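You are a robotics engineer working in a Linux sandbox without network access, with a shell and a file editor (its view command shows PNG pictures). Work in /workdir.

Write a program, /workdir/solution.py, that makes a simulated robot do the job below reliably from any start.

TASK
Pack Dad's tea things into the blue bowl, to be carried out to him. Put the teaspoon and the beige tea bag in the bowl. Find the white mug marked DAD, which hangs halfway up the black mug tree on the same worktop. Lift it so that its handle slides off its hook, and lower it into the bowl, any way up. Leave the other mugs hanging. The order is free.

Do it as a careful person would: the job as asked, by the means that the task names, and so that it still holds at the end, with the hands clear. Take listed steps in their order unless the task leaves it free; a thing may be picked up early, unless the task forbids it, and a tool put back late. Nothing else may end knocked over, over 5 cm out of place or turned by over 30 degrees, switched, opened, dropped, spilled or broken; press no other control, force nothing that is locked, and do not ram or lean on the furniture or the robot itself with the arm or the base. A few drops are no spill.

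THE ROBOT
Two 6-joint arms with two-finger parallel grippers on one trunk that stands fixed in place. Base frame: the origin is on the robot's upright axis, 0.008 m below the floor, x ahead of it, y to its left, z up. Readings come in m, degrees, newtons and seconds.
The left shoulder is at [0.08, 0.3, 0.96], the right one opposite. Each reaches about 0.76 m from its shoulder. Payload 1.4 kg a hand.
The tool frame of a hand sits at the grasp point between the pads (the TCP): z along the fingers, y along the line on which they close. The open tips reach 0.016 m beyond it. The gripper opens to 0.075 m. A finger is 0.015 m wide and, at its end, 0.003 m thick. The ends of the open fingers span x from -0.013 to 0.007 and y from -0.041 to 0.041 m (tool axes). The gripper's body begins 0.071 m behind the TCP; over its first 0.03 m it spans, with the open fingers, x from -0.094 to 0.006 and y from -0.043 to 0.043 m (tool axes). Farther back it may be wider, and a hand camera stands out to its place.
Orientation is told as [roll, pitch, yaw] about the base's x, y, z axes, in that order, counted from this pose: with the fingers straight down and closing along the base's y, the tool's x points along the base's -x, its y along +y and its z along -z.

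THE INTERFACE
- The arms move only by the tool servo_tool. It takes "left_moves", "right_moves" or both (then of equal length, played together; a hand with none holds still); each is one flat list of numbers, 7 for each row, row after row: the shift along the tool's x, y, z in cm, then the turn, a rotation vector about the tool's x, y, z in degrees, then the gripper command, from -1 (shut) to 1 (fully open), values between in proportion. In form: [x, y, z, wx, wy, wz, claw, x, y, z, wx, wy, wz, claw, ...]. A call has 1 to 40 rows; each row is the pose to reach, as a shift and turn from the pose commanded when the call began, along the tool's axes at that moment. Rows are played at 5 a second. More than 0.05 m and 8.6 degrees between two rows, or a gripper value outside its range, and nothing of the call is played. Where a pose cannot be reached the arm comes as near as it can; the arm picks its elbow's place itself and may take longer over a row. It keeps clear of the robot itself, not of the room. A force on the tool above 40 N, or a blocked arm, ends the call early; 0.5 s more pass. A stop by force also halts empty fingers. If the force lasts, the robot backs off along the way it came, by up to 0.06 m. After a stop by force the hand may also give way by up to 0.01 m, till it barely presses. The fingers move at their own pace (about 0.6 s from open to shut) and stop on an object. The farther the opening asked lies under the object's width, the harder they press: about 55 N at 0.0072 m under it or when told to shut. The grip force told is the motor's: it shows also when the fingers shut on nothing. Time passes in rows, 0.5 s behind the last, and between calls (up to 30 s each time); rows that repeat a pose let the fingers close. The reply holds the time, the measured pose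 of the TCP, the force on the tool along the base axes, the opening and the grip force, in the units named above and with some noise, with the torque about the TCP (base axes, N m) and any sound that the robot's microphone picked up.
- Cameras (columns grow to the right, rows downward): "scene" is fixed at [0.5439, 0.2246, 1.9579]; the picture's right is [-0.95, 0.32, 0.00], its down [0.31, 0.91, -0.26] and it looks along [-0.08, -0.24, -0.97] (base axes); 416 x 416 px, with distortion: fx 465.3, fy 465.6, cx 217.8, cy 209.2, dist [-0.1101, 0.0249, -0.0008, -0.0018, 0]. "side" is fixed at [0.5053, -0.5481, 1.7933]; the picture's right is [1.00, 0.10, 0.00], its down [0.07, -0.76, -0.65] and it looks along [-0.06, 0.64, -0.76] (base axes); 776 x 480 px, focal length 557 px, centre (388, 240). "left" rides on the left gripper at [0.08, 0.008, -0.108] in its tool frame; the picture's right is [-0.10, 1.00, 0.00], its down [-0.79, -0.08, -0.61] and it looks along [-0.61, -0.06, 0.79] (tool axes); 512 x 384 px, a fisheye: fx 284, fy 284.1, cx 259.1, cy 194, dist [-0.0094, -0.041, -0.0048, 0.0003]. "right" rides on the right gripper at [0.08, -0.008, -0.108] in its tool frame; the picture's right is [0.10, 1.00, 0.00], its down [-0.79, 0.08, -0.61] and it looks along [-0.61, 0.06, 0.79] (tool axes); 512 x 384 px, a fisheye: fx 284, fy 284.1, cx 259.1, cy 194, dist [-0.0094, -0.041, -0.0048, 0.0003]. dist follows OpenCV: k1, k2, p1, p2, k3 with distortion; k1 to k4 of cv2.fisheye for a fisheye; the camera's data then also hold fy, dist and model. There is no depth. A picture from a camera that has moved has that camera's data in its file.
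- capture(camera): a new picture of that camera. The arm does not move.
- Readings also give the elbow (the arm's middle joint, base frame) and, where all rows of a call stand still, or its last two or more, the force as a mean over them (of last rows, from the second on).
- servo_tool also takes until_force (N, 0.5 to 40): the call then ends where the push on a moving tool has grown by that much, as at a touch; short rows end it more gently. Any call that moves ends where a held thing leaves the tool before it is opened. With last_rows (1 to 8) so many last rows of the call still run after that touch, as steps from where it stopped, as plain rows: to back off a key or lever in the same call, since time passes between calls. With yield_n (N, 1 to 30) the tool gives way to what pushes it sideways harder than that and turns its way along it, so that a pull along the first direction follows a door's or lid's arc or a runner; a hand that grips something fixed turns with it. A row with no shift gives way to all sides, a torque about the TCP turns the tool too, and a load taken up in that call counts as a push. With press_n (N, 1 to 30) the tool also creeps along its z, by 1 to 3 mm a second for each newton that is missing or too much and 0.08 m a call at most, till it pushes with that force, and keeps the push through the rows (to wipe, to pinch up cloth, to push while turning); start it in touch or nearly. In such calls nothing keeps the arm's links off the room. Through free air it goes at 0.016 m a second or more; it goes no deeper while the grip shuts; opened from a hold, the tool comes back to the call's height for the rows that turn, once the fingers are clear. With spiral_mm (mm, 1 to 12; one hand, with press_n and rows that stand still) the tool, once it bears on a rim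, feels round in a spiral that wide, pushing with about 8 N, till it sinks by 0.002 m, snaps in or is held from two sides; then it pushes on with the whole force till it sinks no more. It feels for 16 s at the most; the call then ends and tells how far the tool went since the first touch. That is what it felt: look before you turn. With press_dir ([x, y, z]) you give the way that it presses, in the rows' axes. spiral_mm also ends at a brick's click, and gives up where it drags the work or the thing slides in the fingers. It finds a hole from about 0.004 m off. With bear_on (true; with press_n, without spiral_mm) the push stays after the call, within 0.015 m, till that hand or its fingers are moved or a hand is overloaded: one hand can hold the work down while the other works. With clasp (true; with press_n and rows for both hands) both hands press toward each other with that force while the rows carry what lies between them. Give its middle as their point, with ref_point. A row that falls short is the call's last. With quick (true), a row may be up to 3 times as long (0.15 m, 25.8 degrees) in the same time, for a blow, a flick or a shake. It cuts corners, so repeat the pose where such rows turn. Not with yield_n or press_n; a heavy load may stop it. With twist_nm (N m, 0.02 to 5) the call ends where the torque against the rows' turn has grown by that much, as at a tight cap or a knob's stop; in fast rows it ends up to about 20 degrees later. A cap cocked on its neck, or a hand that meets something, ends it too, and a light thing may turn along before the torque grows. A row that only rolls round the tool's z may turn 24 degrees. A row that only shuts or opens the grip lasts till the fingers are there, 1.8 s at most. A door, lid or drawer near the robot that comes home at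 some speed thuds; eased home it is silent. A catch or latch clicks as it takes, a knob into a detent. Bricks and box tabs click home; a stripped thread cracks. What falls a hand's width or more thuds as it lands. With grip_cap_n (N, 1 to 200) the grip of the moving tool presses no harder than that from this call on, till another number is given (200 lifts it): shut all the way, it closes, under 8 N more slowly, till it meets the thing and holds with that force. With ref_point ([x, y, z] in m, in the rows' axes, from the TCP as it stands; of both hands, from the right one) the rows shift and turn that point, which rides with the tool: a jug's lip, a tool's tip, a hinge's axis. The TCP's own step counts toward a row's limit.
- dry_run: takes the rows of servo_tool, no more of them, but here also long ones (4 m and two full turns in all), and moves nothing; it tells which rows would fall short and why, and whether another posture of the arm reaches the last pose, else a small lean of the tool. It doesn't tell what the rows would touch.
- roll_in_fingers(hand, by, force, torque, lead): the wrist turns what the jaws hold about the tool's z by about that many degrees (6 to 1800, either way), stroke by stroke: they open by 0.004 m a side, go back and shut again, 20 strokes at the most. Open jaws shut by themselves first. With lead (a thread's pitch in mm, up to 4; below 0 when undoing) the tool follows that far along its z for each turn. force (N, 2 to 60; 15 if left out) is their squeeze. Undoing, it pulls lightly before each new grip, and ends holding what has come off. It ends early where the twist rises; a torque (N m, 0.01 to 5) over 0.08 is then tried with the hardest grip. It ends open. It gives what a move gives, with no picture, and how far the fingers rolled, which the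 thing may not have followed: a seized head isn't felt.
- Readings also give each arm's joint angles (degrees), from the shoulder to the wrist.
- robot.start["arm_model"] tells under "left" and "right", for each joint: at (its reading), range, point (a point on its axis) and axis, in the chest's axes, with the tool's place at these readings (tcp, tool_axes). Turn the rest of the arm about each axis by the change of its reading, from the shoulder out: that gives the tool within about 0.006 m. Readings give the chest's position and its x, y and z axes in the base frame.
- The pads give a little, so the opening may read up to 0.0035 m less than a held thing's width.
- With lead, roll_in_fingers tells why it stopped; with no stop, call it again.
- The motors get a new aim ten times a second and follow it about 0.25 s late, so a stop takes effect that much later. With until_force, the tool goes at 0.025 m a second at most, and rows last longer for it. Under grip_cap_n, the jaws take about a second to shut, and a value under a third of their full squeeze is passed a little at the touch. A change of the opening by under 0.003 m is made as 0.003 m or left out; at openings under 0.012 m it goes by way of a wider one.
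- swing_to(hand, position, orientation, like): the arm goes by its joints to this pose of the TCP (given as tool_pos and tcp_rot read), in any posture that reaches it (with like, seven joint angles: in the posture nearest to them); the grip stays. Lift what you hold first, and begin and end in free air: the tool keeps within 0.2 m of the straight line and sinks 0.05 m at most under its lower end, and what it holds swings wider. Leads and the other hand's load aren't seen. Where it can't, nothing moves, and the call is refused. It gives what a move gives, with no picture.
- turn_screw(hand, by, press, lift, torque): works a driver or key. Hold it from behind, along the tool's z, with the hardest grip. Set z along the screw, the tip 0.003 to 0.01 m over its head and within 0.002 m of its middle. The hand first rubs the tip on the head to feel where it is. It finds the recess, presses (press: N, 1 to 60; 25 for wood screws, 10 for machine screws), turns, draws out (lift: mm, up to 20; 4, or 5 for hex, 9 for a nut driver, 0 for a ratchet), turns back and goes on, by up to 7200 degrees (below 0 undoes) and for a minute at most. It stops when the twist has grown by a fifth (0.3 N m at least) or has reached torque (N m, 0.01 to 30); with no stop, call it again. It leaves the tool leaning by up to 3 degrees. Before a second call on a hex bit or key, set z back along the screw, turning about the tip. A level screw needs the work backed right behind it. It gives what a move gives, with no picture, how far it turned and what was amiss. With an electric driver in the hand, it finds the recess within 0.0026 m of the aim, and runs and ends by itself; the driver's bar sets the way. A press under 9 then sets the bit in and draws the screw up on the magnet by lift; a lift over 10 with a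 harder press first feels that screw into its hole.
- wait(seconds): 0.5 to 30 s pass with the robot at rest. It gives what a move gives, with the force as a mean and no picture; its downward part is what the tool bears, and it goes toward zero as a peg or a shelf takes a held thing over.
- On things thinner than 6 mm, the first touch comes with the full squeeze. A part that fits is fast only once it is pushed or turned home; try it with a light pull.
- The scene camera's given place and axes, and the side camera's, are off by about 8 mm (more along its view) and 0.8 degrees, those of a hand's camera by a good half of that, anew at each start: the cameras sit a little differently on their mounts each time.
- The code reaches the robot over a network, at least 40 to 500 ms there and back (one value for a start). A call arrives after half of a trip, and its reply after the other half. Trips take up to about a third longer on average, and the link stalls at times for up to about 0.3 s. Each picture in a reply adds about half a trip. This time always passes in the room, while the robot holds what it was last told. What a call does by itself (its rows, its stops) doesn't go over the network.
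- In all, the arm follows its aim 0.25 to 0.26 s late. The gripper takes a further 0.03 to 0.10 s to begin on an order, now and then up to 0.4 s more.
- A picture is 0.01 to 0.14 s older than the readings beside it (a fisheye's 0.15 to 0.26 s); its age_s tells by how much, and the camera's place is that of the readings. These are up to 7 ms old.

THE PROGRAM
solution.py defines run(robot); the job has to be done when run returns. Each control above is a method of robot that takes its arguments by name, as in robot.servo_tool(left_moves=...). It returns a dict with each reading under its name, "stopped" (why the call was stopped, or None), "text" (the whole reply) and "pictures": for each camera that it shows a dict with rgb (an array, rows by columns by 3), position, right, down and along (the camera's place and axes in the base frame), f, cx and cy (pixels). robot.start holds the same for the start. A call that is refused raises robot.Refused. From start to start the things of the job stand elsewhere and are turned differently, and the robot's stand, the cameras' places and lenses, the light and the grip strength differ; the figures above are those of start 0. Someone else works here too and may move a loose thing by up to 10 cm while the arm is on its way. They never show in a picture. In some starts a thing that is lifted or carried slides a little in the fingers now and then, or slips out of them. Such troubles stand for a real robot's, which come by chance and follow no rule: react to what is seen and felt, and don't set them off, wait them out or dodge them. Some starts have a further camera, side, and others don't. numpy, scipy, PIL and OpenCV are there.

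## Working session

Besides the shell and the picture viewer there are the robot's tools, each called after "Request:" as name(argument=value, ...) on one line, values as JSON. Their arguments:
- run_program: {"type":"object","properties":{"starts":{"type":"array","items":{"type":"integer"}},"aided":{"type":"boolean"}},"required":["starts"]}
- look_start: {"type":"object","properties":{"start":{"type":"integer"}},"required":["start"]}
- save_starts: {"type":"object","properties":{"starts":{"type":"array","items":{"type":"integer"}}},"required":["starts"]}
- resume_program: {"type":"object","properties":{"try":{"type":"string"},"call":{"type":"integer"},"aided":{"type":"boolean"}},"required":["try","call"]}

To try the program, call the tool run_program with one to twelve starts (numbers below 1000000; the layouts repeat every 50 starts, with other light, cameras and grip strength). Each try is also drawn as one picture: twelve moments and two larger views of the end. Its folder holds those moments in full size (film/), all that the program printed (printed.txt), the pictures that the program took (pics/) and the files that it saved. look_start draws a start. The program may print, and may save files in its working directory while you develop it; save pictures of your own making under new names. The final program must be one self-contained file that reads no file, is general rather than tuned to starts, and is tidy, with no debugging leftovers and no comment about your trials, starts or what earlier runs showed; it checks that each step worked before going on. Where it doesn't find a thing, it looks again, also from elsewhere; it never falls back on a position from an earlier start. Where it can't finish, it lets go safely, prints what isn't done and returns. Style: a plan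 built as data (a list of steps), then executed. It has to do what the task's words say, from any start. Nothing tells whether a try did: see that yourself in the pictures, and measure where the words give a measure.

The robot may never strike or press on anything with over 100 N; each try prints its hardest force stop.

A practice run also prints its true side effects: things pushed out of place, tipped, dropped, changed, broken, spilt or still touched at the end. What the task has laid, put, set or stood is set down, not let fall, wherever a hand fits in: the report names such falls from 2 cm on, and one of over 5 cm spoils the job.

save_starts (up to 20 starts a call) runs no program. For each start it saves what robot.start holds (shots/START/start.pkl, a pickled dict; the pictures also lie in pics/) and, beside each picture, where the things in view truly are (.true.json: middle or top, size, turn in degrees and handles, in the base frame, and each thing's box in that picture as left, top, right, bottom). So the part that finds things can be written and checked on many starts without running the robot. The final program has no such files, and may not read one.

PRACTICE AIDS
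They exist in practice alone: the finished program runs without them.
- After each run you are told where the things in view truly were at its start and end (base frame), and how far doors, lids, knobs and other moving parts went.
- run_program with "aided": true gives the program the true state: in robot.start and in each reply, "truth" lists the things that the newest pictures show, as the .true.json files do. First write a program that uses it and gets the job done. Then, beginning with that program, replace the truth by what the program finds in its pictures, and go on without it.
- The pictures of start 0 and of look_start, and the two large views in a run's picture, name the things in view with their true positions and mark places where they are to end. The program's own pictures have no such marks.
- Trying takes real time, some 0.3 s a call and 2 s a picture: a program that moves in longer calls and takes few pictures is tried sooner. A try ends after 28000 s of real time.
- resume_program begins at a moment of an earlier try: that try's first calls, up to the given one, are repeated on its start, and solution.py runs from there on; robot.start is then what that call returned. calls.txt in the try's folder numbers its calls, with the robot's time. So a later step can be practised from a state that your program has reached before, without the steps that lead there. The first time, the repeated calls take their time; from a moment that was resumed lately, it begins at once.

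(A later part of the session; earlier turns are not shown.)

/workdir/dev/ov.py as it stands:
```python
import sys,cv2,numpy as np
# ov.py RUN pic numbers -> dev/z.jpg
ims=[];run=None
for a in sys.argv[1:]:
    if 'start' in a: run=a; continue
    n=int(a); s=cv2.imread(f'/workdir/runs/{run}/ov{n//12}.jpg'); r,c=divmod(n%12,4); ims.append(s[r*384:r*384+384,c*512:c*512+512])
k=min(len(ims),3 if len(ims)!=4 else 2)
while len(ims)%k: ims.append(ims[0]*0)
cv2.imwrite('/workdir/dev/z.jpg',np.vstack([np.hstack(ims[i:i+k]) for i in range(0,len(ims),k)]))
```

```bash
cd /workdir && grep -n "pic3 \|pic1[0-9] " runs/037_start428/detail.txt | cut -c1-135; awk '/c46 /,/c64 /' runs/037_start428/detail.txt | grep -v pic | cut -c1-100; python3 dev/ov.py 037_start428 16 19 20
```

```text
12:  pic3 c10 right bowl+0.50/0.9 tree+0.46/0.7 room+0.54/0.4 spoon+0.64/0.4 |  bowl[2,12,1]  bag[-4,12,1] poon[3,13,2] dad [0.68 0.  ]
37:  pic10 c32 left bowl+0.76/1.0 tree+0.61/0.5 room+1.00/0.6 |  bowl[-4,18,2]  bag[-3,11,1] poon[-2,18,3] dad [0.68 0.31]
39:  pic11 c34 left bowl+0.76/0.9 tree+0.54/0.3 room+1.00/0.3 |  bowl[-4,18,2]  bag[-3,14,0] poon[-3,18,3] dad [0.68 0.31]
44:  pic12 c38 left bowl+0.64/0.8 tree+0.60/0.4 |  bowl[-4,18,2]  bag[3,15,0] poon[-3,19,2] dad [0.68 0.31]
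50:  pic13 c43 scene bowl+0.88/1.0 tree+0.85/0.7 room+0.99/0.9 spoon.0.00/0.3 |  bowl[-4,18,2]  bag[-3,17,12] poon[-3,19,2] dad [0.68 0
51:  pic14 c44 scene bowl+0.86/1.0 tree+0.86/0.7 room+0.99/0.9 spoon.0.00/0.3 |  bowl[-4,18,2]  bag[-3,17,12] poon[-3,19,2] dad [0.68 0
53:  pic15 c45 scene bowl+0.88/1.0 tree+0.86/0.7 room+0.99/0.9 spoon.0.00/0.3 |  bowl[-4,18,2]  bag[-3,18,12] poon[-3,19,2] dad [0.68 0
54:  pic16 c46 side bowl+0.88/1.0 tree+0.70/1.0 room+0.93/0.6 spoon+0.83/0.8 |  bowl[-6,15,2]  bag[-4,14,12] poon[-5,15,3] dad [0.68 0.
58:  pic17 c47 scene bowl+0.88/1.0 tree+0.86/0.7 room+0.99/0.9 spoon.0.00/0.3 |  bowl[-6,15,2]  bag[-4,14,12] poon[-5,15,3] dad [0.68 0
59:  pic18 c48 side bowl+0.90/1.0 tree+0.72/1.0 room+0.91/0.6 spoon+0.83/0.8 |  bowl[-6,15,2]  bag[-4,14,12] poon[-5,15,3] dad [0.68 0.
62:  pic19 c50 left bowl+0.72/0.9 tree+0.85/0.3 room.0.98/0.2 |  bowl[-6,14,2]  bag[-4,14,12] poon[-5,15,3] dad [0.68 0.31]
> reach teaspoon
Trying to put the teaspoon in the bowl: found no safe grip on the teaspoon
> locate teaspoon
> reach teaspoon
     c49 l n20 at [ 0.521 -0.01   0.103] miss [-1  2 -2] 0.4 b [-0.1  0.   0. ] F [-6  3 -2] w 0.044
     c51 l n4 at [ 0.56  -0.013  0.063] miss [ 0  1 -2] 0.3 b [-0.  0.  0.] F [-7  4 -2] w 0.0449 g 
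     c53 l n8 at [ 0.574 -0.021  0.035] miss [ 1  0 -6] 0.5 b [-0.  0.  0.] F [-5  3  0] w 0.0449 g 
     c54 l n3 at [ 0.576 -0.021  0.035] miss [-1  0 -6] 0.7 b [ 0.4  0.  -0.2] F [-11   8   0] w 0.0
     c55 l n3 at [ 0.578 -0.023  0.034] miss [-3  1 -5] 1.1 b [ 0.7  0.2 -0.1] F [-7  4  2] w 0.0449
     c56 l n3 at [ 0.578 -0.023  0.034] miss [-2  1 -5] 1.0 b [0.8 0.5 0.2] F [-5  4  2] w 0.0449 g 
     c57 l n3 at [ 0.577 -0.023  0.034] miss [-2  2 -5] 1.1 b [0.9 0.8 0.5] F [ 4 -2  7] w 0.0449 g 
     c59 l n2 at [ 0.578 -0.022  0.034] miss [-3  0 -5] 0.9 b [-0.  0.  0.] F [ 8 -5  2] w 0.0449 g 
     c60 l n2 at [ 0.577 -0.022  0.033] miss [-2  0 -6] 0.9 b [-0.  0.  0.] F [ 7 -5  4] w 0.0449 g 
     c61 l n2 at [ 0.577 -0.021  0.032] miss [-2  0 -9] 1.0 b [-0.  0.  0.] F [ 5 -4  3] w 0.0449 g 
     c62 l n2 at [ 0.576 -0.022  0.032] miss [ -1   0 -11] 1.2 b [-0.  0.  0.] F [ 3 -2  2] w 0.0449
     c63 l n2 at [ 0.576 -0.021  0.031] miss [ -1   0 -14] 1.3 b [-0.  0.  0.] F [ 6 -4  6] w 0.0449
Trying to put the teaspoon in the bowl: the fingers do not get down to the worktop
     c69 l n1 at [ 0.576 -0.022  0.031] miss [0 0 0] 0.0 b [-0.  0.  0.] F [ 6 -4  5] w 0.0449 g 0
     c70 l n9 at [ 0.547 -0.007  0.079] miss [2 0 3] 0.4 b [-0.  0.  0.] F [ 9 -6  3] w 0.0449 g 0
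> locate teaspoon
     c71 l n21 at [0.264 0.246 0.197] miss [ 2 -1 -2] 0.7 b [-0.1 -0.1 -0. ] F [ 1 -2  2] w 0.0449 g
> reach teaspoon
Trying to put the teaspoon in the bowl: found no safe grip on the teaspoon
     c79 l n1 at [0.264 0.246 0.197] miss [0 0 0] 0.0 b [-0.1 -0.1 -0. ] F [ 0 -2  3] w 0.0449 g 0
> locate teaspoon
> reach teaspoon
Trying to put the teaspoon in the bowl: found no safe grip on the teaspoon
     c87 l n1 at [0.264 0.245 0.198] miss [0 0 0] 0.0 b [-0.1 -0.1 -0. ] F [ 0 -2  2] w 0.0449 g 0
> locate teaspoon
> reach teaspoon
Trying to put the teaspoon in the bowl: found no safe grip on the teaspoon
     c97 l n1 at [0.269 0.247 0.194] miss [0 0 0] 0.0 b [-0.1 -0.1 -0. ] F [ 0 -1  2] w 0.0449 g 0
> locate teaspoon
> reach teaspoon
     c100 r n18 at [ 0.529 -0.057  0.087] miss [0 0 3] 0.3 b [0. 0. 0.] F [-1  0  1] w 0.046 g 0
Trying to put the teaspoon in the bowl: found no clear way for the arm
     c102 r n1 at [ 0.529 -0.06   0.083] miss [0 0 0] 0.0 b [0. 0. 0.] F [ 1 -1  2] w 0.046 g 0
     c103 r n9 at [ 0.499 -0.079  0.132] miss [ 1 -1 -1] 0.3 b [0. 0. 0.] F [ 1  0 -3] w 0.046 g 0
> locate teaspoon
     c104 r n16 at [ 0.264 -0.246  0.202] miss [ 1  1 -1] 0.5 b [ 0. -0.  0.] F [ 0  1 -2] w 0.046 g
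> reach teaspoon
Trying to put the teaspoon in the bowl: found no clear way for the arm
     c107 r n1 at [ 0.264 -0.246  0.202] miss [0 0 0] 0.0 b [ 0. -0.  0.] F [ 1  1 -3] w 0.046 g 0
> locate teaspoon
> reach teaspoon
Trying to put the teaspoon in the bowl: found no clear way for the arm
     c110 r n1 at [ 0.264 -0.246  0.202] miss [0 0 0] 0.0 b [ 0. -0.  0.] F [ 0  0 -2] w 0.046 g 0
> locate teaspoon
> reach teaspoon
Trying to put the teaspoon in the bowl: found no clear way for the arm
     c113 r n1 at [ 0.264 -0.246  0.202] miss [0 0 0] 0.0 b [ 0. -0.  0.] F [ 1  1 -3] w 0.046 g 0
> locate teaspoon
> reach teaspoon
     c116 r n18 at [ 0.538 -0.052  0.095] miss [1 0 3] 0.8 b [ 0. -0.  0.] F [-4 -2 -1] w 0.046 g 0
     c118 r n8 at [ 0.563 -0.035  0.069] miss [ -7   0 -25] 4.3 b [ 0. -0.  0.] F [-4 -3  2] w 0.046
     c120 r n11 at [ 0.587 -0.017  0.065] miss [-10  -5 -40] 6.6 b [ 0. -0.  0.] F [-5 -3  4] w 0.04
     c121 r n2 at [ 0.587 -0.017  0.066] miss [-1  0 -1] 0.4 b [0. 0. 0.] F [-4 -2  1] w 0.046 g 0
Trying to put the teaspoon in the bowl: the hand does not get to its place
     c122 r n1 at [ 0.587 -0.017  0.066] miss [0 0 0] 0.0 b [0. 0. 0.] F [-4 -2  0] w 0.046 g 0
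     c123 r n9 at [ 0.554 -0.038  0.111] miss [0 1 0] 0.3 b [0. 0. 0.] F [ 4  1 -1] w 0.046 g 0
> read_mugs mug
> locate mug
     c124 r n20 at [ 0.263 -0.246  0.203] miss [ 2  1 -1] 0.6 b [-0.  -0.1  0.1] F [ 1  1 -2] w 0.04
> reach mug
     c126 l n14 at [0.521 0.254 0.178] miss [0 1 6] 0.8 b [-0.  -0.1 -0. ] F [0 0 1] w 0.0398 g 0
     c128 l n6 at [0.58  0.26  0.173] miss [-1  0  4] 0.6 b [-0. -0. -0.] F [0 0 1] w 0.0398 g 0
     c130 l n7 at [0.609 0.254 0.177] miss [0 0 1] 0.4 b [-0. -0. -0.] F [-5  0 -1] w 0.0398 g 0
     c132 l n9 at [0.638 0.25  0.175] miss [0 0 3] 0.4 b [-0.1 -0.   0.1] F [-5  1 -1] w 0.0398 g 0
     c133 l n2 at [0.638 0.251 0.178] miss [0 0 0] 0.3 b [-0.2 -0.2  0.1] F [-2  0 -2] w 0.0398 g 0
> take mug
     c135 l n1 at [0.638 0.251 0.178] miss [0 0 0] 0.0 b [-0.2 -0.1 -0.2] F [-1  0 -1] w 0.0101 g 50
     c136 l n8 at [0.639 0.25  0.18 ] miss [ 0  1 -2] 0.5 b [0. 0. 0.] F [-2  0 -3] w 0.0099 g 50
     c137 l n5 at [0.631 0.251 0.201] miss [-1  0  1] 0.1 b [0. 0. 0.] F [ 0  1 -6] w 0.0099 g 50
     c139 l n12 at [0.627 0.251 0.285] miss [0 1 0] 0.2 b [-0.2  0.1  0. ] F [-5  0 -8] w 0.0099 g 5
     c141 l n11 at [0.548 0.261 0.286] miss [0 0 0] 0.3 b [-0.2  0.   0.1] F [ 5 -1  0] w 0.0099 g 5
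> carry mug
     c144 l n18 at [0.522 0.077 0.134] miss [0 1 0] 0.3 b [-0.1  0.  -0. ] F [0 0 0] w 0.0099 g 50
     c146 l n6 at [0.529 0.092 0.133] miss [-1  0  1] 0.3 b [-0.  0. -0.] F [-6  2 -5] w 0.0099 g 50
     c148 l n6 at [0.523 0.08  0.135] miss [-1  0 -1] 0.1 b [-0.  0. -0.] F [ 5 -1 -2] w 0.0099 g 50
> set_down mug
     c150 l n2 at [0.519 0.081 0.134] miss [0 0 1] 0.1 b [-0.  0. -0.] F [ 1  1 -4] w 0.0099 g 50
     c151 l n9 at [0.52  0.081 0.095] miss [-1  0  0] 0.2 b [-0.1 -0.   0. ] F [ 0  1 -1] w 0.0099 g
     c153 l n2 at [0.519 0.081 0.091] miss [ 0 -1  2] 0.4 b [-0.2  0.1  0.1] F [ 0  1 -2] w 0.0099 g
     c154 l n2 at [0.519 0.081 0.089] miss [-1  0  1] 0.3 b [-0.2  0.1  0.1] F [ 0  1 -1] w 0.0099 g
     c155 l n2 at [0.519 0.081 0.087] miss [0 0 0] 0.3 b [-0.2  0.1  0.1] F [0 1 0] w 0.0099 g 50
     c156 l n2 at [0.519 0.081 0.084] miss [0 0 0] 0.3 b [-0.2  0.1  0.1] F [ 0  0 -1] w 0.0099 g 50
     c157 l n2 at [0.519 0.08  0.081] miss [0 0 0] 0.3 b [-0.2  0.1  0.1] F [ 1  0 -2] w 0.0099 g 50
     c158 l n2 at [0.519 0.081 0.078] miss [0 0 0] 0.2 b [-0.2  0.1  0.1] F [ 1  2 -1] w 0.0099 g 50
     c159 l n2 at [0.519 0.081 0.075] miss [ 0  0 -1] 0.2 b [-0.2  0.1  0.1] F [1 0 0] w 0.0099 g 50
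     c160 l n2 at [0.52  0.08  0.074] miss [-1  0 -3] 0.3 b [-0.2  0.1  0.1] F [ 2 -1  0] w 0.0099 g
     c161 l n2 at [0.52  0.08  0.074] miss [-1  0 -5] 0.7 b [-0.2  0.1  0.1] F [1 0 0] w 0.0099 g 50
     c162 l n2 at [0.521 0.08  0.073] miss [-2  1 -7] 1.1 b [-0.2  0.1  0.1] F [0 0 0] w 0.0099 g 50
     c163 l n2 at [0.521 0.08  0.072] miss [-2  1 -9] 1.5 b [-0.2  0.1  0.1] F [0 1 0] w 0.0099 g 50
     c164 l n8 at [0.521 0.079 0.07 ] miss [0 0 2] 0.1 b [0. 0. 0.] F [-1  1  1] w 0.0099 g 50
     c165 l n1 at [0.521 0.08  0.068] miss [0 0 0] 0.0 b [0. 0. 0.] F [-1  1  0] w 0.0281 g 0
     c166 l n10 at [0.485 0.1   0.126] miss [-1  1 -2] 0.4 b [0. 0. 0.] F [ 2 -1  1] w 0.0281 g 0
> confirm mug
     c167 l n14 at [0.264 0.247 0.202] miss [ 1 -2 -1] 0.8 b [-0.   0.1  0.1] F [ 1  0 -3] w 0.0281 
> withdraw None
Not done: put the teaspoon in the bowl
```

View /workdir/dev/z.jpg

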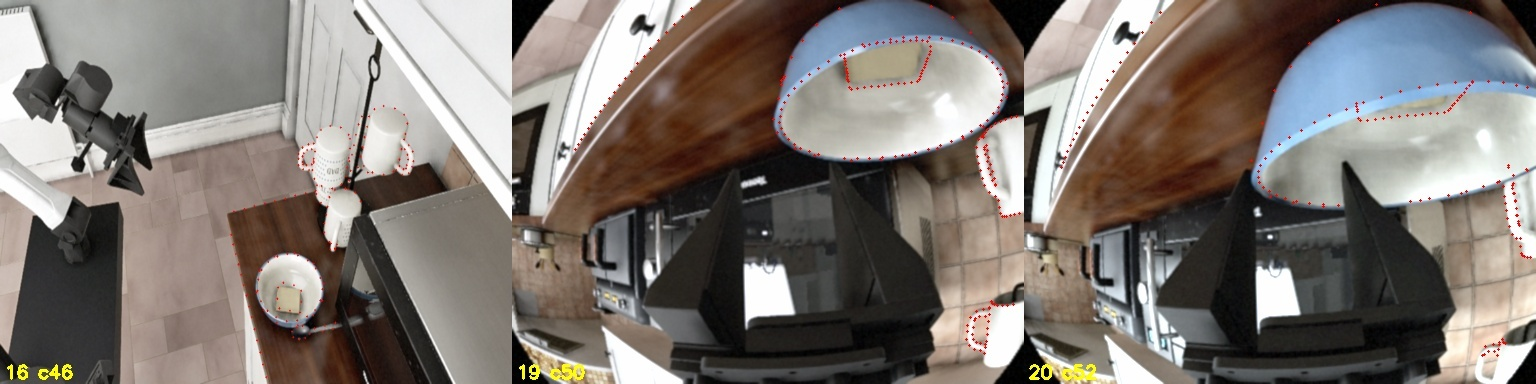

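```bash
cd /workdir && ls && cat mk && wc -l src/* && cat src/h_job*
```

```text
dev
mk
pics
runs
shots
solution.py
src
start0
#!/bin/bash
cd /workdir; if [ "$1" = final ]; then cat src/[a-y]_*.py > solution.py; else cat src/[a-z]_*.py > solution.py; fi; python3 -m py_compile solution.py && rm -rf __pycache__
  128 src/a_geometry.py
  168 src/b_shapes.py
   75 src/c_kinematics.py
  143 src/d_vision.py
  252 src/e_world.py
  286 src/f_planning.py
  133 src/g_arm.py
  464 src/h_job.py
   89 src/z_debug.py
 1738 total
# ----------------------------------------------------------------------------------- the job

LOOSE, HELD, PACKED = "loose", "held", "packed"
PUSH = {"tea bag": 0.004, "teaspoon": 0.011}
WEIGHT = {"tea bag": 0.0, "teaspoon": 0.0, "mug": 3.0}
GRIP_FORCE = {"tea bag": 6, "teaspoon": 30, "mug": 200}
HELD_WIDTH = {"tea bag": (0.03, 0.062), "teaspoon": (0.0025, 0.043), "mug": (0.004, 0.022)}
MUG_AT_REST = [np.eye(4), along(Z, MUG_HEIGHT) @ about(X, 180),
               *(along(Z, 0.0393) @ about(X, 88.4) @ about(Z, roll) @ shift(-MUG_MIDDLE) for roll in (-29, -151))]
POSTURES = {"bowl": np.eye(4)[None], "room": about(Z, np.arange(-60, 61, 3)), "tree": about(Z, np.arange(-30, 31, 6)),
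            "tea bag": about(Z, np.arange(0, 90, 15)), "teaspoon": about(Z, np.arange(0, 360, 6)),
            "mug": np.vstack([about(Z, np.arange(0, 360, 12)) @ pose for pose in MUG_AT_REST])}
SPOON_FALLEN = np.vstack([POSTURES["teaspoon"],
                          *(POSTURES["teaspoon"] @ along(Z, 0.009) @ about(Y, -3) @ about(X, roll) for roll in (90, -90))])
SPOON_IN_BOWL = along(Z, 0.042) @ POSTURES["teaspoon"] @ about(Y, 28)
PARKED = np.array([-15.0, -40, 95, 75, 0, 0])
LETTERING = np.array([0, MUG_RADIUS, 0.043])


def strokes(image):
    """What is left of a picture without its broad shading."""
    return image - cv2.GaussianBlur(image, (0, 0), 5, sigmaY=0.1)


def likeness_to_dad(world, view, mug):
    """How well the side of a mug, unrolled, matches the word DAD; 0 where it cannot be read."""
    around, up = np.meshgrid(np.radians(np.arange(122, 58, -0.75)), np.arange(0.03, 0.057, 0.0005))
    points = place(mug, np.stack([0.0393 * np.cos(around), 0.0393 * np.sin(around), up], -1))
    eye = world.eye(view)
    probes = points[13:42:14, 18:67:12].reshape(-1, 3) + 0.003 * mug[:3, 1]
    ray = origin(eye) - probes.mean(0)
    pixel = length(ray) / view.focal[0]
    if (pixel > 0.0015 or unit(ray) @ mug[:3, 1] < 0.5 or not view.shows(place(inv(eye), probes)).all()
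            or not world.in_sight(origin(eye), probes, [view.camera]).all()):
        return 0.0
    word = np.zeros((120, 300), np.uint8)
    cv2.putText(word, "DAD", (20, 95), cv2.FONT_HERSHEY_COMPLEX, 3, 255, 4)
    left, top, width, height = cv2.boundingRect(word)
    patch = strokes(sample(view.image.mean(2), view.pixels(place(inv(eye), points))))
    best = 0.0
    for span in range(46, 60, 2):
        letters = cv2.resize(word[top:top + height, left:left + width], (span, 27), interpolation=cv2.INTER_AREA)
        letters = strokes(cv2.GaussianBlur(np.pad(letters, 5).astype(np.float32), (0, 0), pixel / 0.0007))
        best = max(best, cv2.matchTemplate(-patch, letters, cv2.TM_CCOEFF_NORMED).max())
    return best


class Job:
    def __init__(self, robot):
        self.robot = robot
        self.world = World(robot.start)
        self.arms = {side: Arm(robot, self.world, side) for side in SIDES}
        self.fixed_cameras = [camera for camera in ("scene", "side") if camera in robot.start["pictures"]]
        self.viewpoints = []                        # where the hands' cameras have searched from
        self.empty_spots = []                       # where the thing that is sought turned out not to be
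        self.missed = []                            # the grips on whose way the hand's camera missed that thing
        self.likeness = np.zeros(len(HOOKS))        # of each mug's lettering to DAD
        self.holds = {name: [] for name in SKIN}    # the grips tried so far
        self.inside = self.contents = None          # how the bowl's inside looked last, and after the last packing
        self.arm = self.grip = self.gripped = None  # the arm at work, its grip and the pose that this is for
        self.way_back, self.lifted = [], False      # the poses by which the held thing rose, and if it came free
        self.placing = None                         # the tool's pose that sets it down, from the bowl's foot
        self.hook = None                            # where on the tree the mug marked DAD hangs

    def state(self, name):
        bearer = self.world.bearer.get(name)
        return HELD if bearer in SIDES else PACKED if bearer == "bowl" else LOOSE

    # Looking

    def search_worktop(self, view, name, lenient=False):
        """Look for a thing wherever the worktop has room; if lenient, for a spoon on edge or half hidden."""
        world = self.world
        postures, rigour, berth = (SPOON_FALLEN, 0.6, 0.14) if lenient else (POSTURES[name], 1.0, 0.0)

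        def has_room(poses):
            middles = place(poses, MIDDLE[name][None])[..., 0, :]
            gaps = world.distance(middles + 0.005 * Z, [*SIDES, "worktop", *SKIN])
            free = (from_edge(world, middles) > 0.012) & (gaps > 0.7 * MIDDLE[name][2])
            for spot, radius in [(origin(world.pose("bowl")), 0.055), (origin(world.pose("tree")), berth),
                                 *product(self.empty_spots, [0.015])]:
                free &= length((middles - spot)[..., :2]) > radius
            return free

        middle = origin(world.pose("room") @ shift((0.12, -0.33, 0)))
        return world.search(view, name, postures, middle, 0.36, has_room, rigour=rigour)

    def search(self, view, name):
        """Look for a thing wherever it may have got to."""
        world = self.world
        if name not in SKIN:
            pose = world.pose(name)
            return world.search(view, name, about(Z, heading(pose)) @ POSTURES[name], origin(pose), 0.15)
        if self.state(name) == LOOSE:
            return self.search_worktop(view, name)
        bowl = origin(world.pose("bowl"))
        return name == "teaspoon" and world.search(view, name, SPOON_IN_BOWL, bowl, 0.05, doubt=IN_BOWL, bearer="bowl")

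    def picture(self, camera):
        return self.world.view(camera, self.robot.capture(camera=camera)["pictures"][camera])

    def study(self, view, wanted):
        """Bring the model up to date; tell whether the wanted thing shows (True), is gone (False) or neither."""
        world = self.world
        results = {name: world.track(view, name) for name in world.things
                   if name in world.bearer and (name != "tea bag" or self.state(name) == LOOSE)}
        landmarks = [results[name] for name in results if name != "room" and self.state(name) != HELD]
        if view.camera in SIDES and False in landmarks and not any(landmarks):
            world.loosen(view.camera, JOINT_ERRORS / 20)    # the arm may be farther off than was thought
        if results["bowl"] is False or (wanted == "bowl" and not results["bowl"]):
            results["bowl"] = self.search(view, "bowl") or results["bowl"]
        if results["tree"] is False and view.camera == "scene":
            results["tree"] = self.search(view, "tree")
        if wanted in SKIN and self.state(wanted) != HELD and not results.get(wanted):
            results[wanted] = self.search(view, wanted) or results.get(wanted)
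        if results["tree"] is not False and self.hook is None:
            for i in HALFWAY_HOOKS:
                self.likeness[i] = max(self.likeness[i], likeness_to_dad(world, view, world.pose("tree") @ HOOKS[i]))
        return results.get(wanted)

    def look(self, camera, wanted=None):
        return self.study(self.picture(camera), wanted)

    def look_at(self, target, facing, wanted=None, sides=SIDES, margin=0.04):
        """Take a free hand's camera to a new place from which it sees the target, and look."""
        free = [side for side in sides if not self.world.borne_by(side)]
        options = {side: choose_viewpoint(self.world, side, target, unit(facing), self.viewpoints, margin) for side in free}
        side = min(options, key=lambda s: options[s][1])
        if options[side][0] is None:
            return None
        self.arms[side].opening = FULL_OPENING
        self.viewpoints.append(origin(options[side][0] @ self.world.mount[side]))
        self.arms[side].travel(options[side][0])
        return self.look(side, wanted)

    def park(self, *sides):
        """Take hands back from the worktop, their cameras on the things."""
        for side in sides:
            tool = links(side, PARKED * (SIDES[side], 1, 1, 1, 1, 1))[-1]
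            if apart(self.arms[side].tool(), tool)[0] > 0.03 and not self.world.borne_by(side):
                self.arms[side].travel(tool)

    def find_bowl(self):
        if not (any(self.look(camera, "bowl") for camera in [*self.fixed_cameras, *SIDES])
                or self.look_at(origin(self.world.pose("bowl")), Z, "bowl")):
            raise Setback("the bowl is not to be seen")

    def bowl_has_more(self):
        """Whether the bowl's inside, seen from above, has changed since the last packing."""
        self.park(*SIDES)
        view = self.picture("scene")
        if not self.study(view, "bowl"):
            self.find_bowl()
        ticks = np.linspace(-0.06, 0.06, 49)
        mouth = block(ticks, ticks, [BOWL_HEIGHT]).reshape(49, 49, 3)
        inside = sample(view.image, view.pixels(place(inv(self.world.eye(view)), mouth + origin(self.world.pose("bowl")))))
        inside = inside[length(mouth[..., :2]) < 0.06]
        self.inside = inside / np.percentile(inside, 85, axis=0)
        if self.contents is None:
            self.contents = self.inside
        return np.mean(np.abs(self.inside - self.contents).max(1) > 0.1) > 0.13

    # Actions

    def find_worktop(self, _):
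        """Find the bowl, the worktop's corner and the mug tree from above."""
        world = self.world

        def around_bowl(poses):
            x, y = np.moveaxis(place(inv(poses), origin(world.pose("bowl"))[None])[..., 0, :2], -1, 0)
            return (x > 0.02) & (x < 0.3) & (y < -0.02) & (y > -0.5)

        for camera in self.fixed_cameras:
            view = self.picture(camera)
            if (world.search(view, "bowl", POSTURES["bowl"], 0.55 * X, 0.45)
                    and world.search(view, "room", POSTURES["room"], origin(world.pose("bowl")), 0.45, around_bowl)):
                nook = world.pose("room") @ shift((0.31, -0.13, 0))
                if not world.search(view, "tree", [about(Z, heading(nook))], origin(nook), 0.12):
                    world.put("tree", nook, spread((0.025, 0.035, 0.0004), (0.3, 0.3, 2)))
                for name in FLAT:
                    self.search(view, name)
                return
        raise Setback("the bowl and the worktop are not to be seen")

    def find_fingers(self, _):
        """Find each hand's fingers in its own camera, against two backgrounds."""
        for side in SIDES:
            self.park(side)
            picture = self.robot.capture(camera=side)["pictures"][side]
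            if not self.world.calibrate(side, [self.robot.start["pictures"][side], picture]):
                raise Setback(f"the {side} camera does not show its fingers")
            self.study(self.world.view(side, picture), None)

    def survey(self, _):
        """Look at the worktop with both hands, which also shows their joints' errors in such a posture."""
        room = self.world.pose("room")
        seen = []
        for side in SIDES:
            self.world.loosen(side, JOINT_ERRORS / 10)
            seen.append(self.look_at(origin(room @ shift((0.16, -0.17, 0.08))), 0.5 * Z - room[:3, 0], "tree", [side], 0.07))
            self.park(side)
        if not any(seen):
            raise Setback("the mug tree is not to be seen")
        self.bowl_has_more()

    def read_mugs(self, name):
        """Read the mugs that hang halfway up the tree, and expect the one marked DAD on its hook."""
        world = self.world
        if self.hook is None:
            for hook in (*HALFWAY_HOOKS[:1] * 3, *HALFWAY_HOOKS[1:]):
                if self.likeness.max() < 0.55:
                    mug = world.pose("tree") @ HOOKS[hook]
                    self.look_at(place(mug, LETTERING)[0], mug[:3, 1])
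            if self.likeness.max() < 0.46:
                raise Setback("no mug marked DAD is to be seen")
            self.hook = world.hooks.pop(self.likeness.argmax())
        if name not in world.bearer:
            doubt = spread(0.0015, (0.7, 0.7, 1.5)) * (25 if self.holds[name] else 1)
            world.put(name, world.pose("tree") @ self.hook, doubt, "tree")

    def locate(self, name):
        """See the thing anew: first from above, then with the hands from ever other places."""
        world = self.world
        self.park(*SIDES)
        spots = [place(world.pose(name), MIDDLE[name])[0]] * 2 if name in world.bearer else []
        for camera in [*self.fixed_cameras, *SIDES]:
            seen = self.look(camera, name)
            if seen:
                return
            if seen is False and camera == "scene" and name in FLAT:
                self.empty_spots.append(spots[0])
                world.forget(name)
        if self.holds[name] and self.bowl_has_more():
            print(f"The {name} has fallen into the bowl")
            world.put(name, world.pose("bowl") @ along(Z, 0.015), spread(0.01, 15), "bowl")
            return
        doubted, self.empty_spots = self.empty_spots, []
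        for spot in [*spots, *place(world.pose("room"), block([0.15], (-0.15, -0.45, -0.3, -0.05), [0]))]:
            if self.look_at(spot, Z, name):
                return
        self.empty_spots = doubted
        self.park(*SIDES)
        for camera in self.fixed_cameras:
            if name == "teaspoon" and self.search_worktop(self.picture(camera), name, lenient=True):
                return
        raise Setback(f"the {name} is not to be seen")

    def aim_anew(self, name, patience=5):
        """Look with the gripping hand, and carry the grip along; after that many misses, trust the look before."""
        if self.look(self.arm.side, name) is False and len(self.missed) < patience:
            self.missed.append(self.grip.hold)
            raise Setback(f"the {name} no longer shows where it was")
        pose, grip = self.world.pose(name), self.grip
        distance, angle = apart(self.gripped, pose)
        change, self.gripped = pose @ inv(self.gripped), pose
        self.grip = grip._replace(at=change @ grip.at, hover=change @ grip.hover, way_out=change @ grip.way_out)
        cost = crowding(self.world, self.arm.side, self.grip.at[None], grip.opening, (name, "worktop"))
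        if distance > 0.015 or angle > 8 or not np.isfinite(cost):
            raise Setback(f"the {name} lies otherwise than the grip was planned for")

    def reach(self, name):
        """Choose a grip and bring the open fingers round the thing, looking on the way."""
        side, self.grip = choose_grip(self.world, name, self.holds[name] + self.missed[1:])
        self.gripped = self.world.pose(name)
        self.park(*SIDES.keys() - {side})
        arm = self.arm = self.arms[side]
        arm.opening = self.grip.opening
        arm.travel(self.grip.hover, stop_short=0.06)
        self.aim_anew(name)
        arm.travel(self.grip.hover)
        self.aim_anew(name)
        self.holds[name].append(self.grip.hold)
        if name == "mug":
            arm.glide(self.grip.at @ along(Z, -0.03), step=0.008, within=0.003)
            self.aim_anew(name, patience=2)
            arm.glide(self.grip.at, step=0.006, within=0.002)
        else:
            arm.glide(along(Z, 0.012) @ self.grip.at, step=0.008, within=0.003)
            self.aim_anew(name, patience=1)
            if arm.lower(self.grip.at, doubt=0.005, push=PUSH[name]) > 0.011:
                raise Setback("the fingers do not get down to the worktop")

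    def still_holds(self, name):
        low, high = HELD_WIDTH[name]
        return low < self.world.width[self.arm.side] < high

    def check_hold(self, name):
        if not self.still_holds(name):
            raise Setback(f"the {name} is not in the fingers")

    def check_unhooking(self, tool):
        """See that the tree stays, and that over its hook the mug has risen about as far as the tool should."""
        if self.look(self.arm.side, "tree") is False:
            raise Setback("the mug tree has moved")
        mug = self.world.pose("mug")
        planned, seen = place(np.array([tool @ self.grip.hold, mug]), SKIN["mug"])[..., 2].min(1)
        if length(origin(inv(self.gripped) @ mug)[:2]) < MUG_RADIUS and planned - seen > HOOK_LIFT - MUG_HEIGHT:
            raise Setback("the mug does not come off its hook")

    def take(self, name):
        """Shut the fingers and lift the thing free."""
        world, arm = self.world, self.arm
        arm.jaws(0, GRIP_FORCE[name])
        self.check_hold(name)
        pose = arm.tool() @ self.grip.hold
        skew = apart(self.gripped, pose)[1]     # which the jaws may not have taken out
        world.put(name, pose, spread((0.003, 0.003 + skew / 2500, 0.003), (3, 3, 3 + skew / 2)), arm.side)
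        self.way_back, self.lifted = [self.grip.at], False
        arm.weight_at = place(self.grip.hold, MIDDLE[name])[0]
        arm.bear(WEIGHT[name])
        for pose in self.grip.way_out:
            arm.glide(pose, within=0.005)
            self.check_hold(name)
            if name == "mug":
                self.check_unhooking(pose)
            if name == "teaspoon" and self.look(arm.side, name) is False and len(self.holds[name]) < 4:
                raise Setback("the teaspoon has turned in the fingers")
            self.way_back = [*self.way_back, pose] if pose[2, 3] > self.grip.at[2, 3] + 0.01 else [pose]
        self.lifted = True

    def carry(self, name):
        """Bring the thing to the bowl, looking at the bowl until the placing that is chosen stays the same."""
        world, arm = self.world, self.arm
        self.check_hold(name)
        self.find_bowl()
        for moves in range(4):
            goal, _ = choose_placing(world, arm.side, name, inv(arm.tool()) @ world.pose(name), world.width[arm.side])
            if goal is None:
                raise Setback(f"found no way to set the {name} down in the bowl")
            self.placing = shift(-origin(world.pose("bowl"))) @ goal
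            above = along(Z, OVER_RIM[name]) @ goal
            near = above if name == "mug" else choose_approach(world, arm.side, name, above)
            distance, angle = apart(arm.tool(), near)
            if moves and distance < 0.02 and angle < 12:
                return
            arm.travel(near)
            self.check_hold(name)
            world.loosen(name, spread(0.002, 2))
            if not self.look(arm.side, "bowl"):
                self.find_bowl()

    def over_placing(self, height):
        return shift(origin(self.world.pose("bowl")) + height * Z) @ self.placing

    def set_down(self, name):
        """Take the thing over the rim, lower it into the bowl and let go."""
        arm = self.arm
        above, low = self.over_placing(OVER_RIM[name]), self.over_placing(0.025)
        if name == "mug":
            arm.glide(above, within=0.003)
        else:
            arm.play(np.vstack([between(arm.tool(), above, 60), between(above, low, 30)]), 0.022)
        arm.glide(low, step=0.008, within=0.003)
        if self.look(arm.side, "bowl") is False or apart(self.over_placing(0.025), low)[0] > 0.012:
            raise Setback("the bowl has moved")
        if name != "mug":
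            arm.glide(self.over_placing(0.001), step=0.005)
        elif arm.lower(self.over_placing(0), doubt=0.025) > 0.03:
            raise Setback("the mug does not go into the bowl")
        self.check_hold(name)
        self.let_go(name, "bowl")

    def let_go(self, name, bearer="worktop"):
        self.arm.bear(0.0)
        self.world.put(name, self.world.pose(name), spread(0.008, 10), bearer)
        self.arm.jaws(min(self.world.width[self.arm.side] + SLACK, FULL_OPENING), GRIP_FORCE[name])
        self.arm.glide(choose_retreat(self.world, self.arm.side, 0.07))

    def put_back(self, name):
        """Leave the held thing where it was taken."""
        arm = self.arm
        if self.lifted:
            arm.travel(self.way_back[-1])
        for pose in self.way_back[:0:-1]:
            arm.glide(pose, within=0.005)
        arm.glide(along(Z, 0.012) @ self.way_back[0], step=0.008)
        arm.lower(self.way_back[0], doubt=0.01)
        self.let_go(name)

    def lay_down(self, name):
        """Leave the held thing on whatever is under it."""
        height = place(self.world.pose(name), SKIN[name])[:, 2].min() - self.world.height()
        self.arm.lower(along(Z, -height) @ self.arm.tool(), doubt=0.005)
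        self.let_go(name)

    def confirm(self, name):
        """See from above that the thing has arrived."""
        if not self.bowl_has_more():
            self.world.forget(name)
            raise Setback(f"the {name} does not show in the bowl")
        self.contents = self.inside
        self.look("scene", name)

    def withdraw(self, _):
        """Take the hands clear, and see that nothing has come out of the bowl again."""
        self.park(*SIDES)
        view = self.picture("scene")
        for name in self.world.borne_by("bowl"):
            if self.search_worktop(view, name):
                print(f"Not done: the {name} lies outside the bowl again")

    def recover(self, name):
        """After a setback, find out what the hand holds and get it into free air."""
        world, arm = self.world, self.arm
        if arm is None:
            return
        if self.state(name) == HELD:
            arm.jaws(0, GRIP_FORCE[name])
            if not self.still_holds(name):
                world.forget(name)
                arm.weight = 0.0
            elif not self.lifted:
                self.put_back(name)
            else:
                arm.glide(choose_retreat(world, arm.side, 0.05))
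                return
        arm.jaws(arm.opening or self.grip.opening)
        if world.distance(origin(arm.tool())[None], SIDES)[0] < 0.06:
            arm.glide(choose_retreat(world, arm.side, 0.06))


# Each action of a step is done if the step's thing is in the state beside it.
Step = namedtuple("Step", "goal thing actions")
LOOKING_ROUND = [(LOOSE, Job.find_worktop), (LOOSE, Job.find_fingers), (LOOSE, Job.survey)]
PACKING = [(LOOSE, Job.locate), (LOOSE, Job.reach), (LOOSE, Job.take),
           (HELD, Job.carry), (HELD, Job.set_down), (PACKED, Job.confirm)]
GIVING_UP = [(HELD, Job.put_back), (HELD, Job.lay_down), (HELD, Job.let_go)]
PLAN = [
    Step("find the bowl and the mug tree", None, LOOKING_ROUND),
    Step("put the tea bag in the bowl", "tea bag", PACKING),
    Step("put the teaspoon in the bowl", "teaspoon", PACKING),
    Step("lower the mug marked DAD into the bowl", "mug", [(LOOSE, Job.read_mugs), *PACKING]),
    Step("take the hands clear", None, [(LOOSE, Job.withdraw)]),
]
ATTEMPTS = 10


def succeeds(job, step, actions):
    try:
        for state, action in actions:
            if job.state(step.thing) == state:
                action(job, step.thing)
    except (Setback, np.linalg.LinAlgError) as setback:
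        print(f"Trying to {step.goal}: {setback}")
        return False
    return True


def carry_out(job, step):
    job.arm, job.viewpoints, job.empty_spots, job.missed = None, [], [], []
    for _ in range(ATTEMPTS):
        if succeeds(job, step, step.actions):
            return True
        succeeds(job, step, [(job.state(step.thing), Job.recover)])
    for action in GIVING_UP:
        succeeds(job, step, [action])
    return False


def run(robot):
    job = Job(robot)
    undone = [step for step in PLAN[1:] if not carry_out(job, step)] if carry_out(job, PLAN[0]) else PLAN
    for step in undone:
        print(f"Not done: {step.goal}")
```

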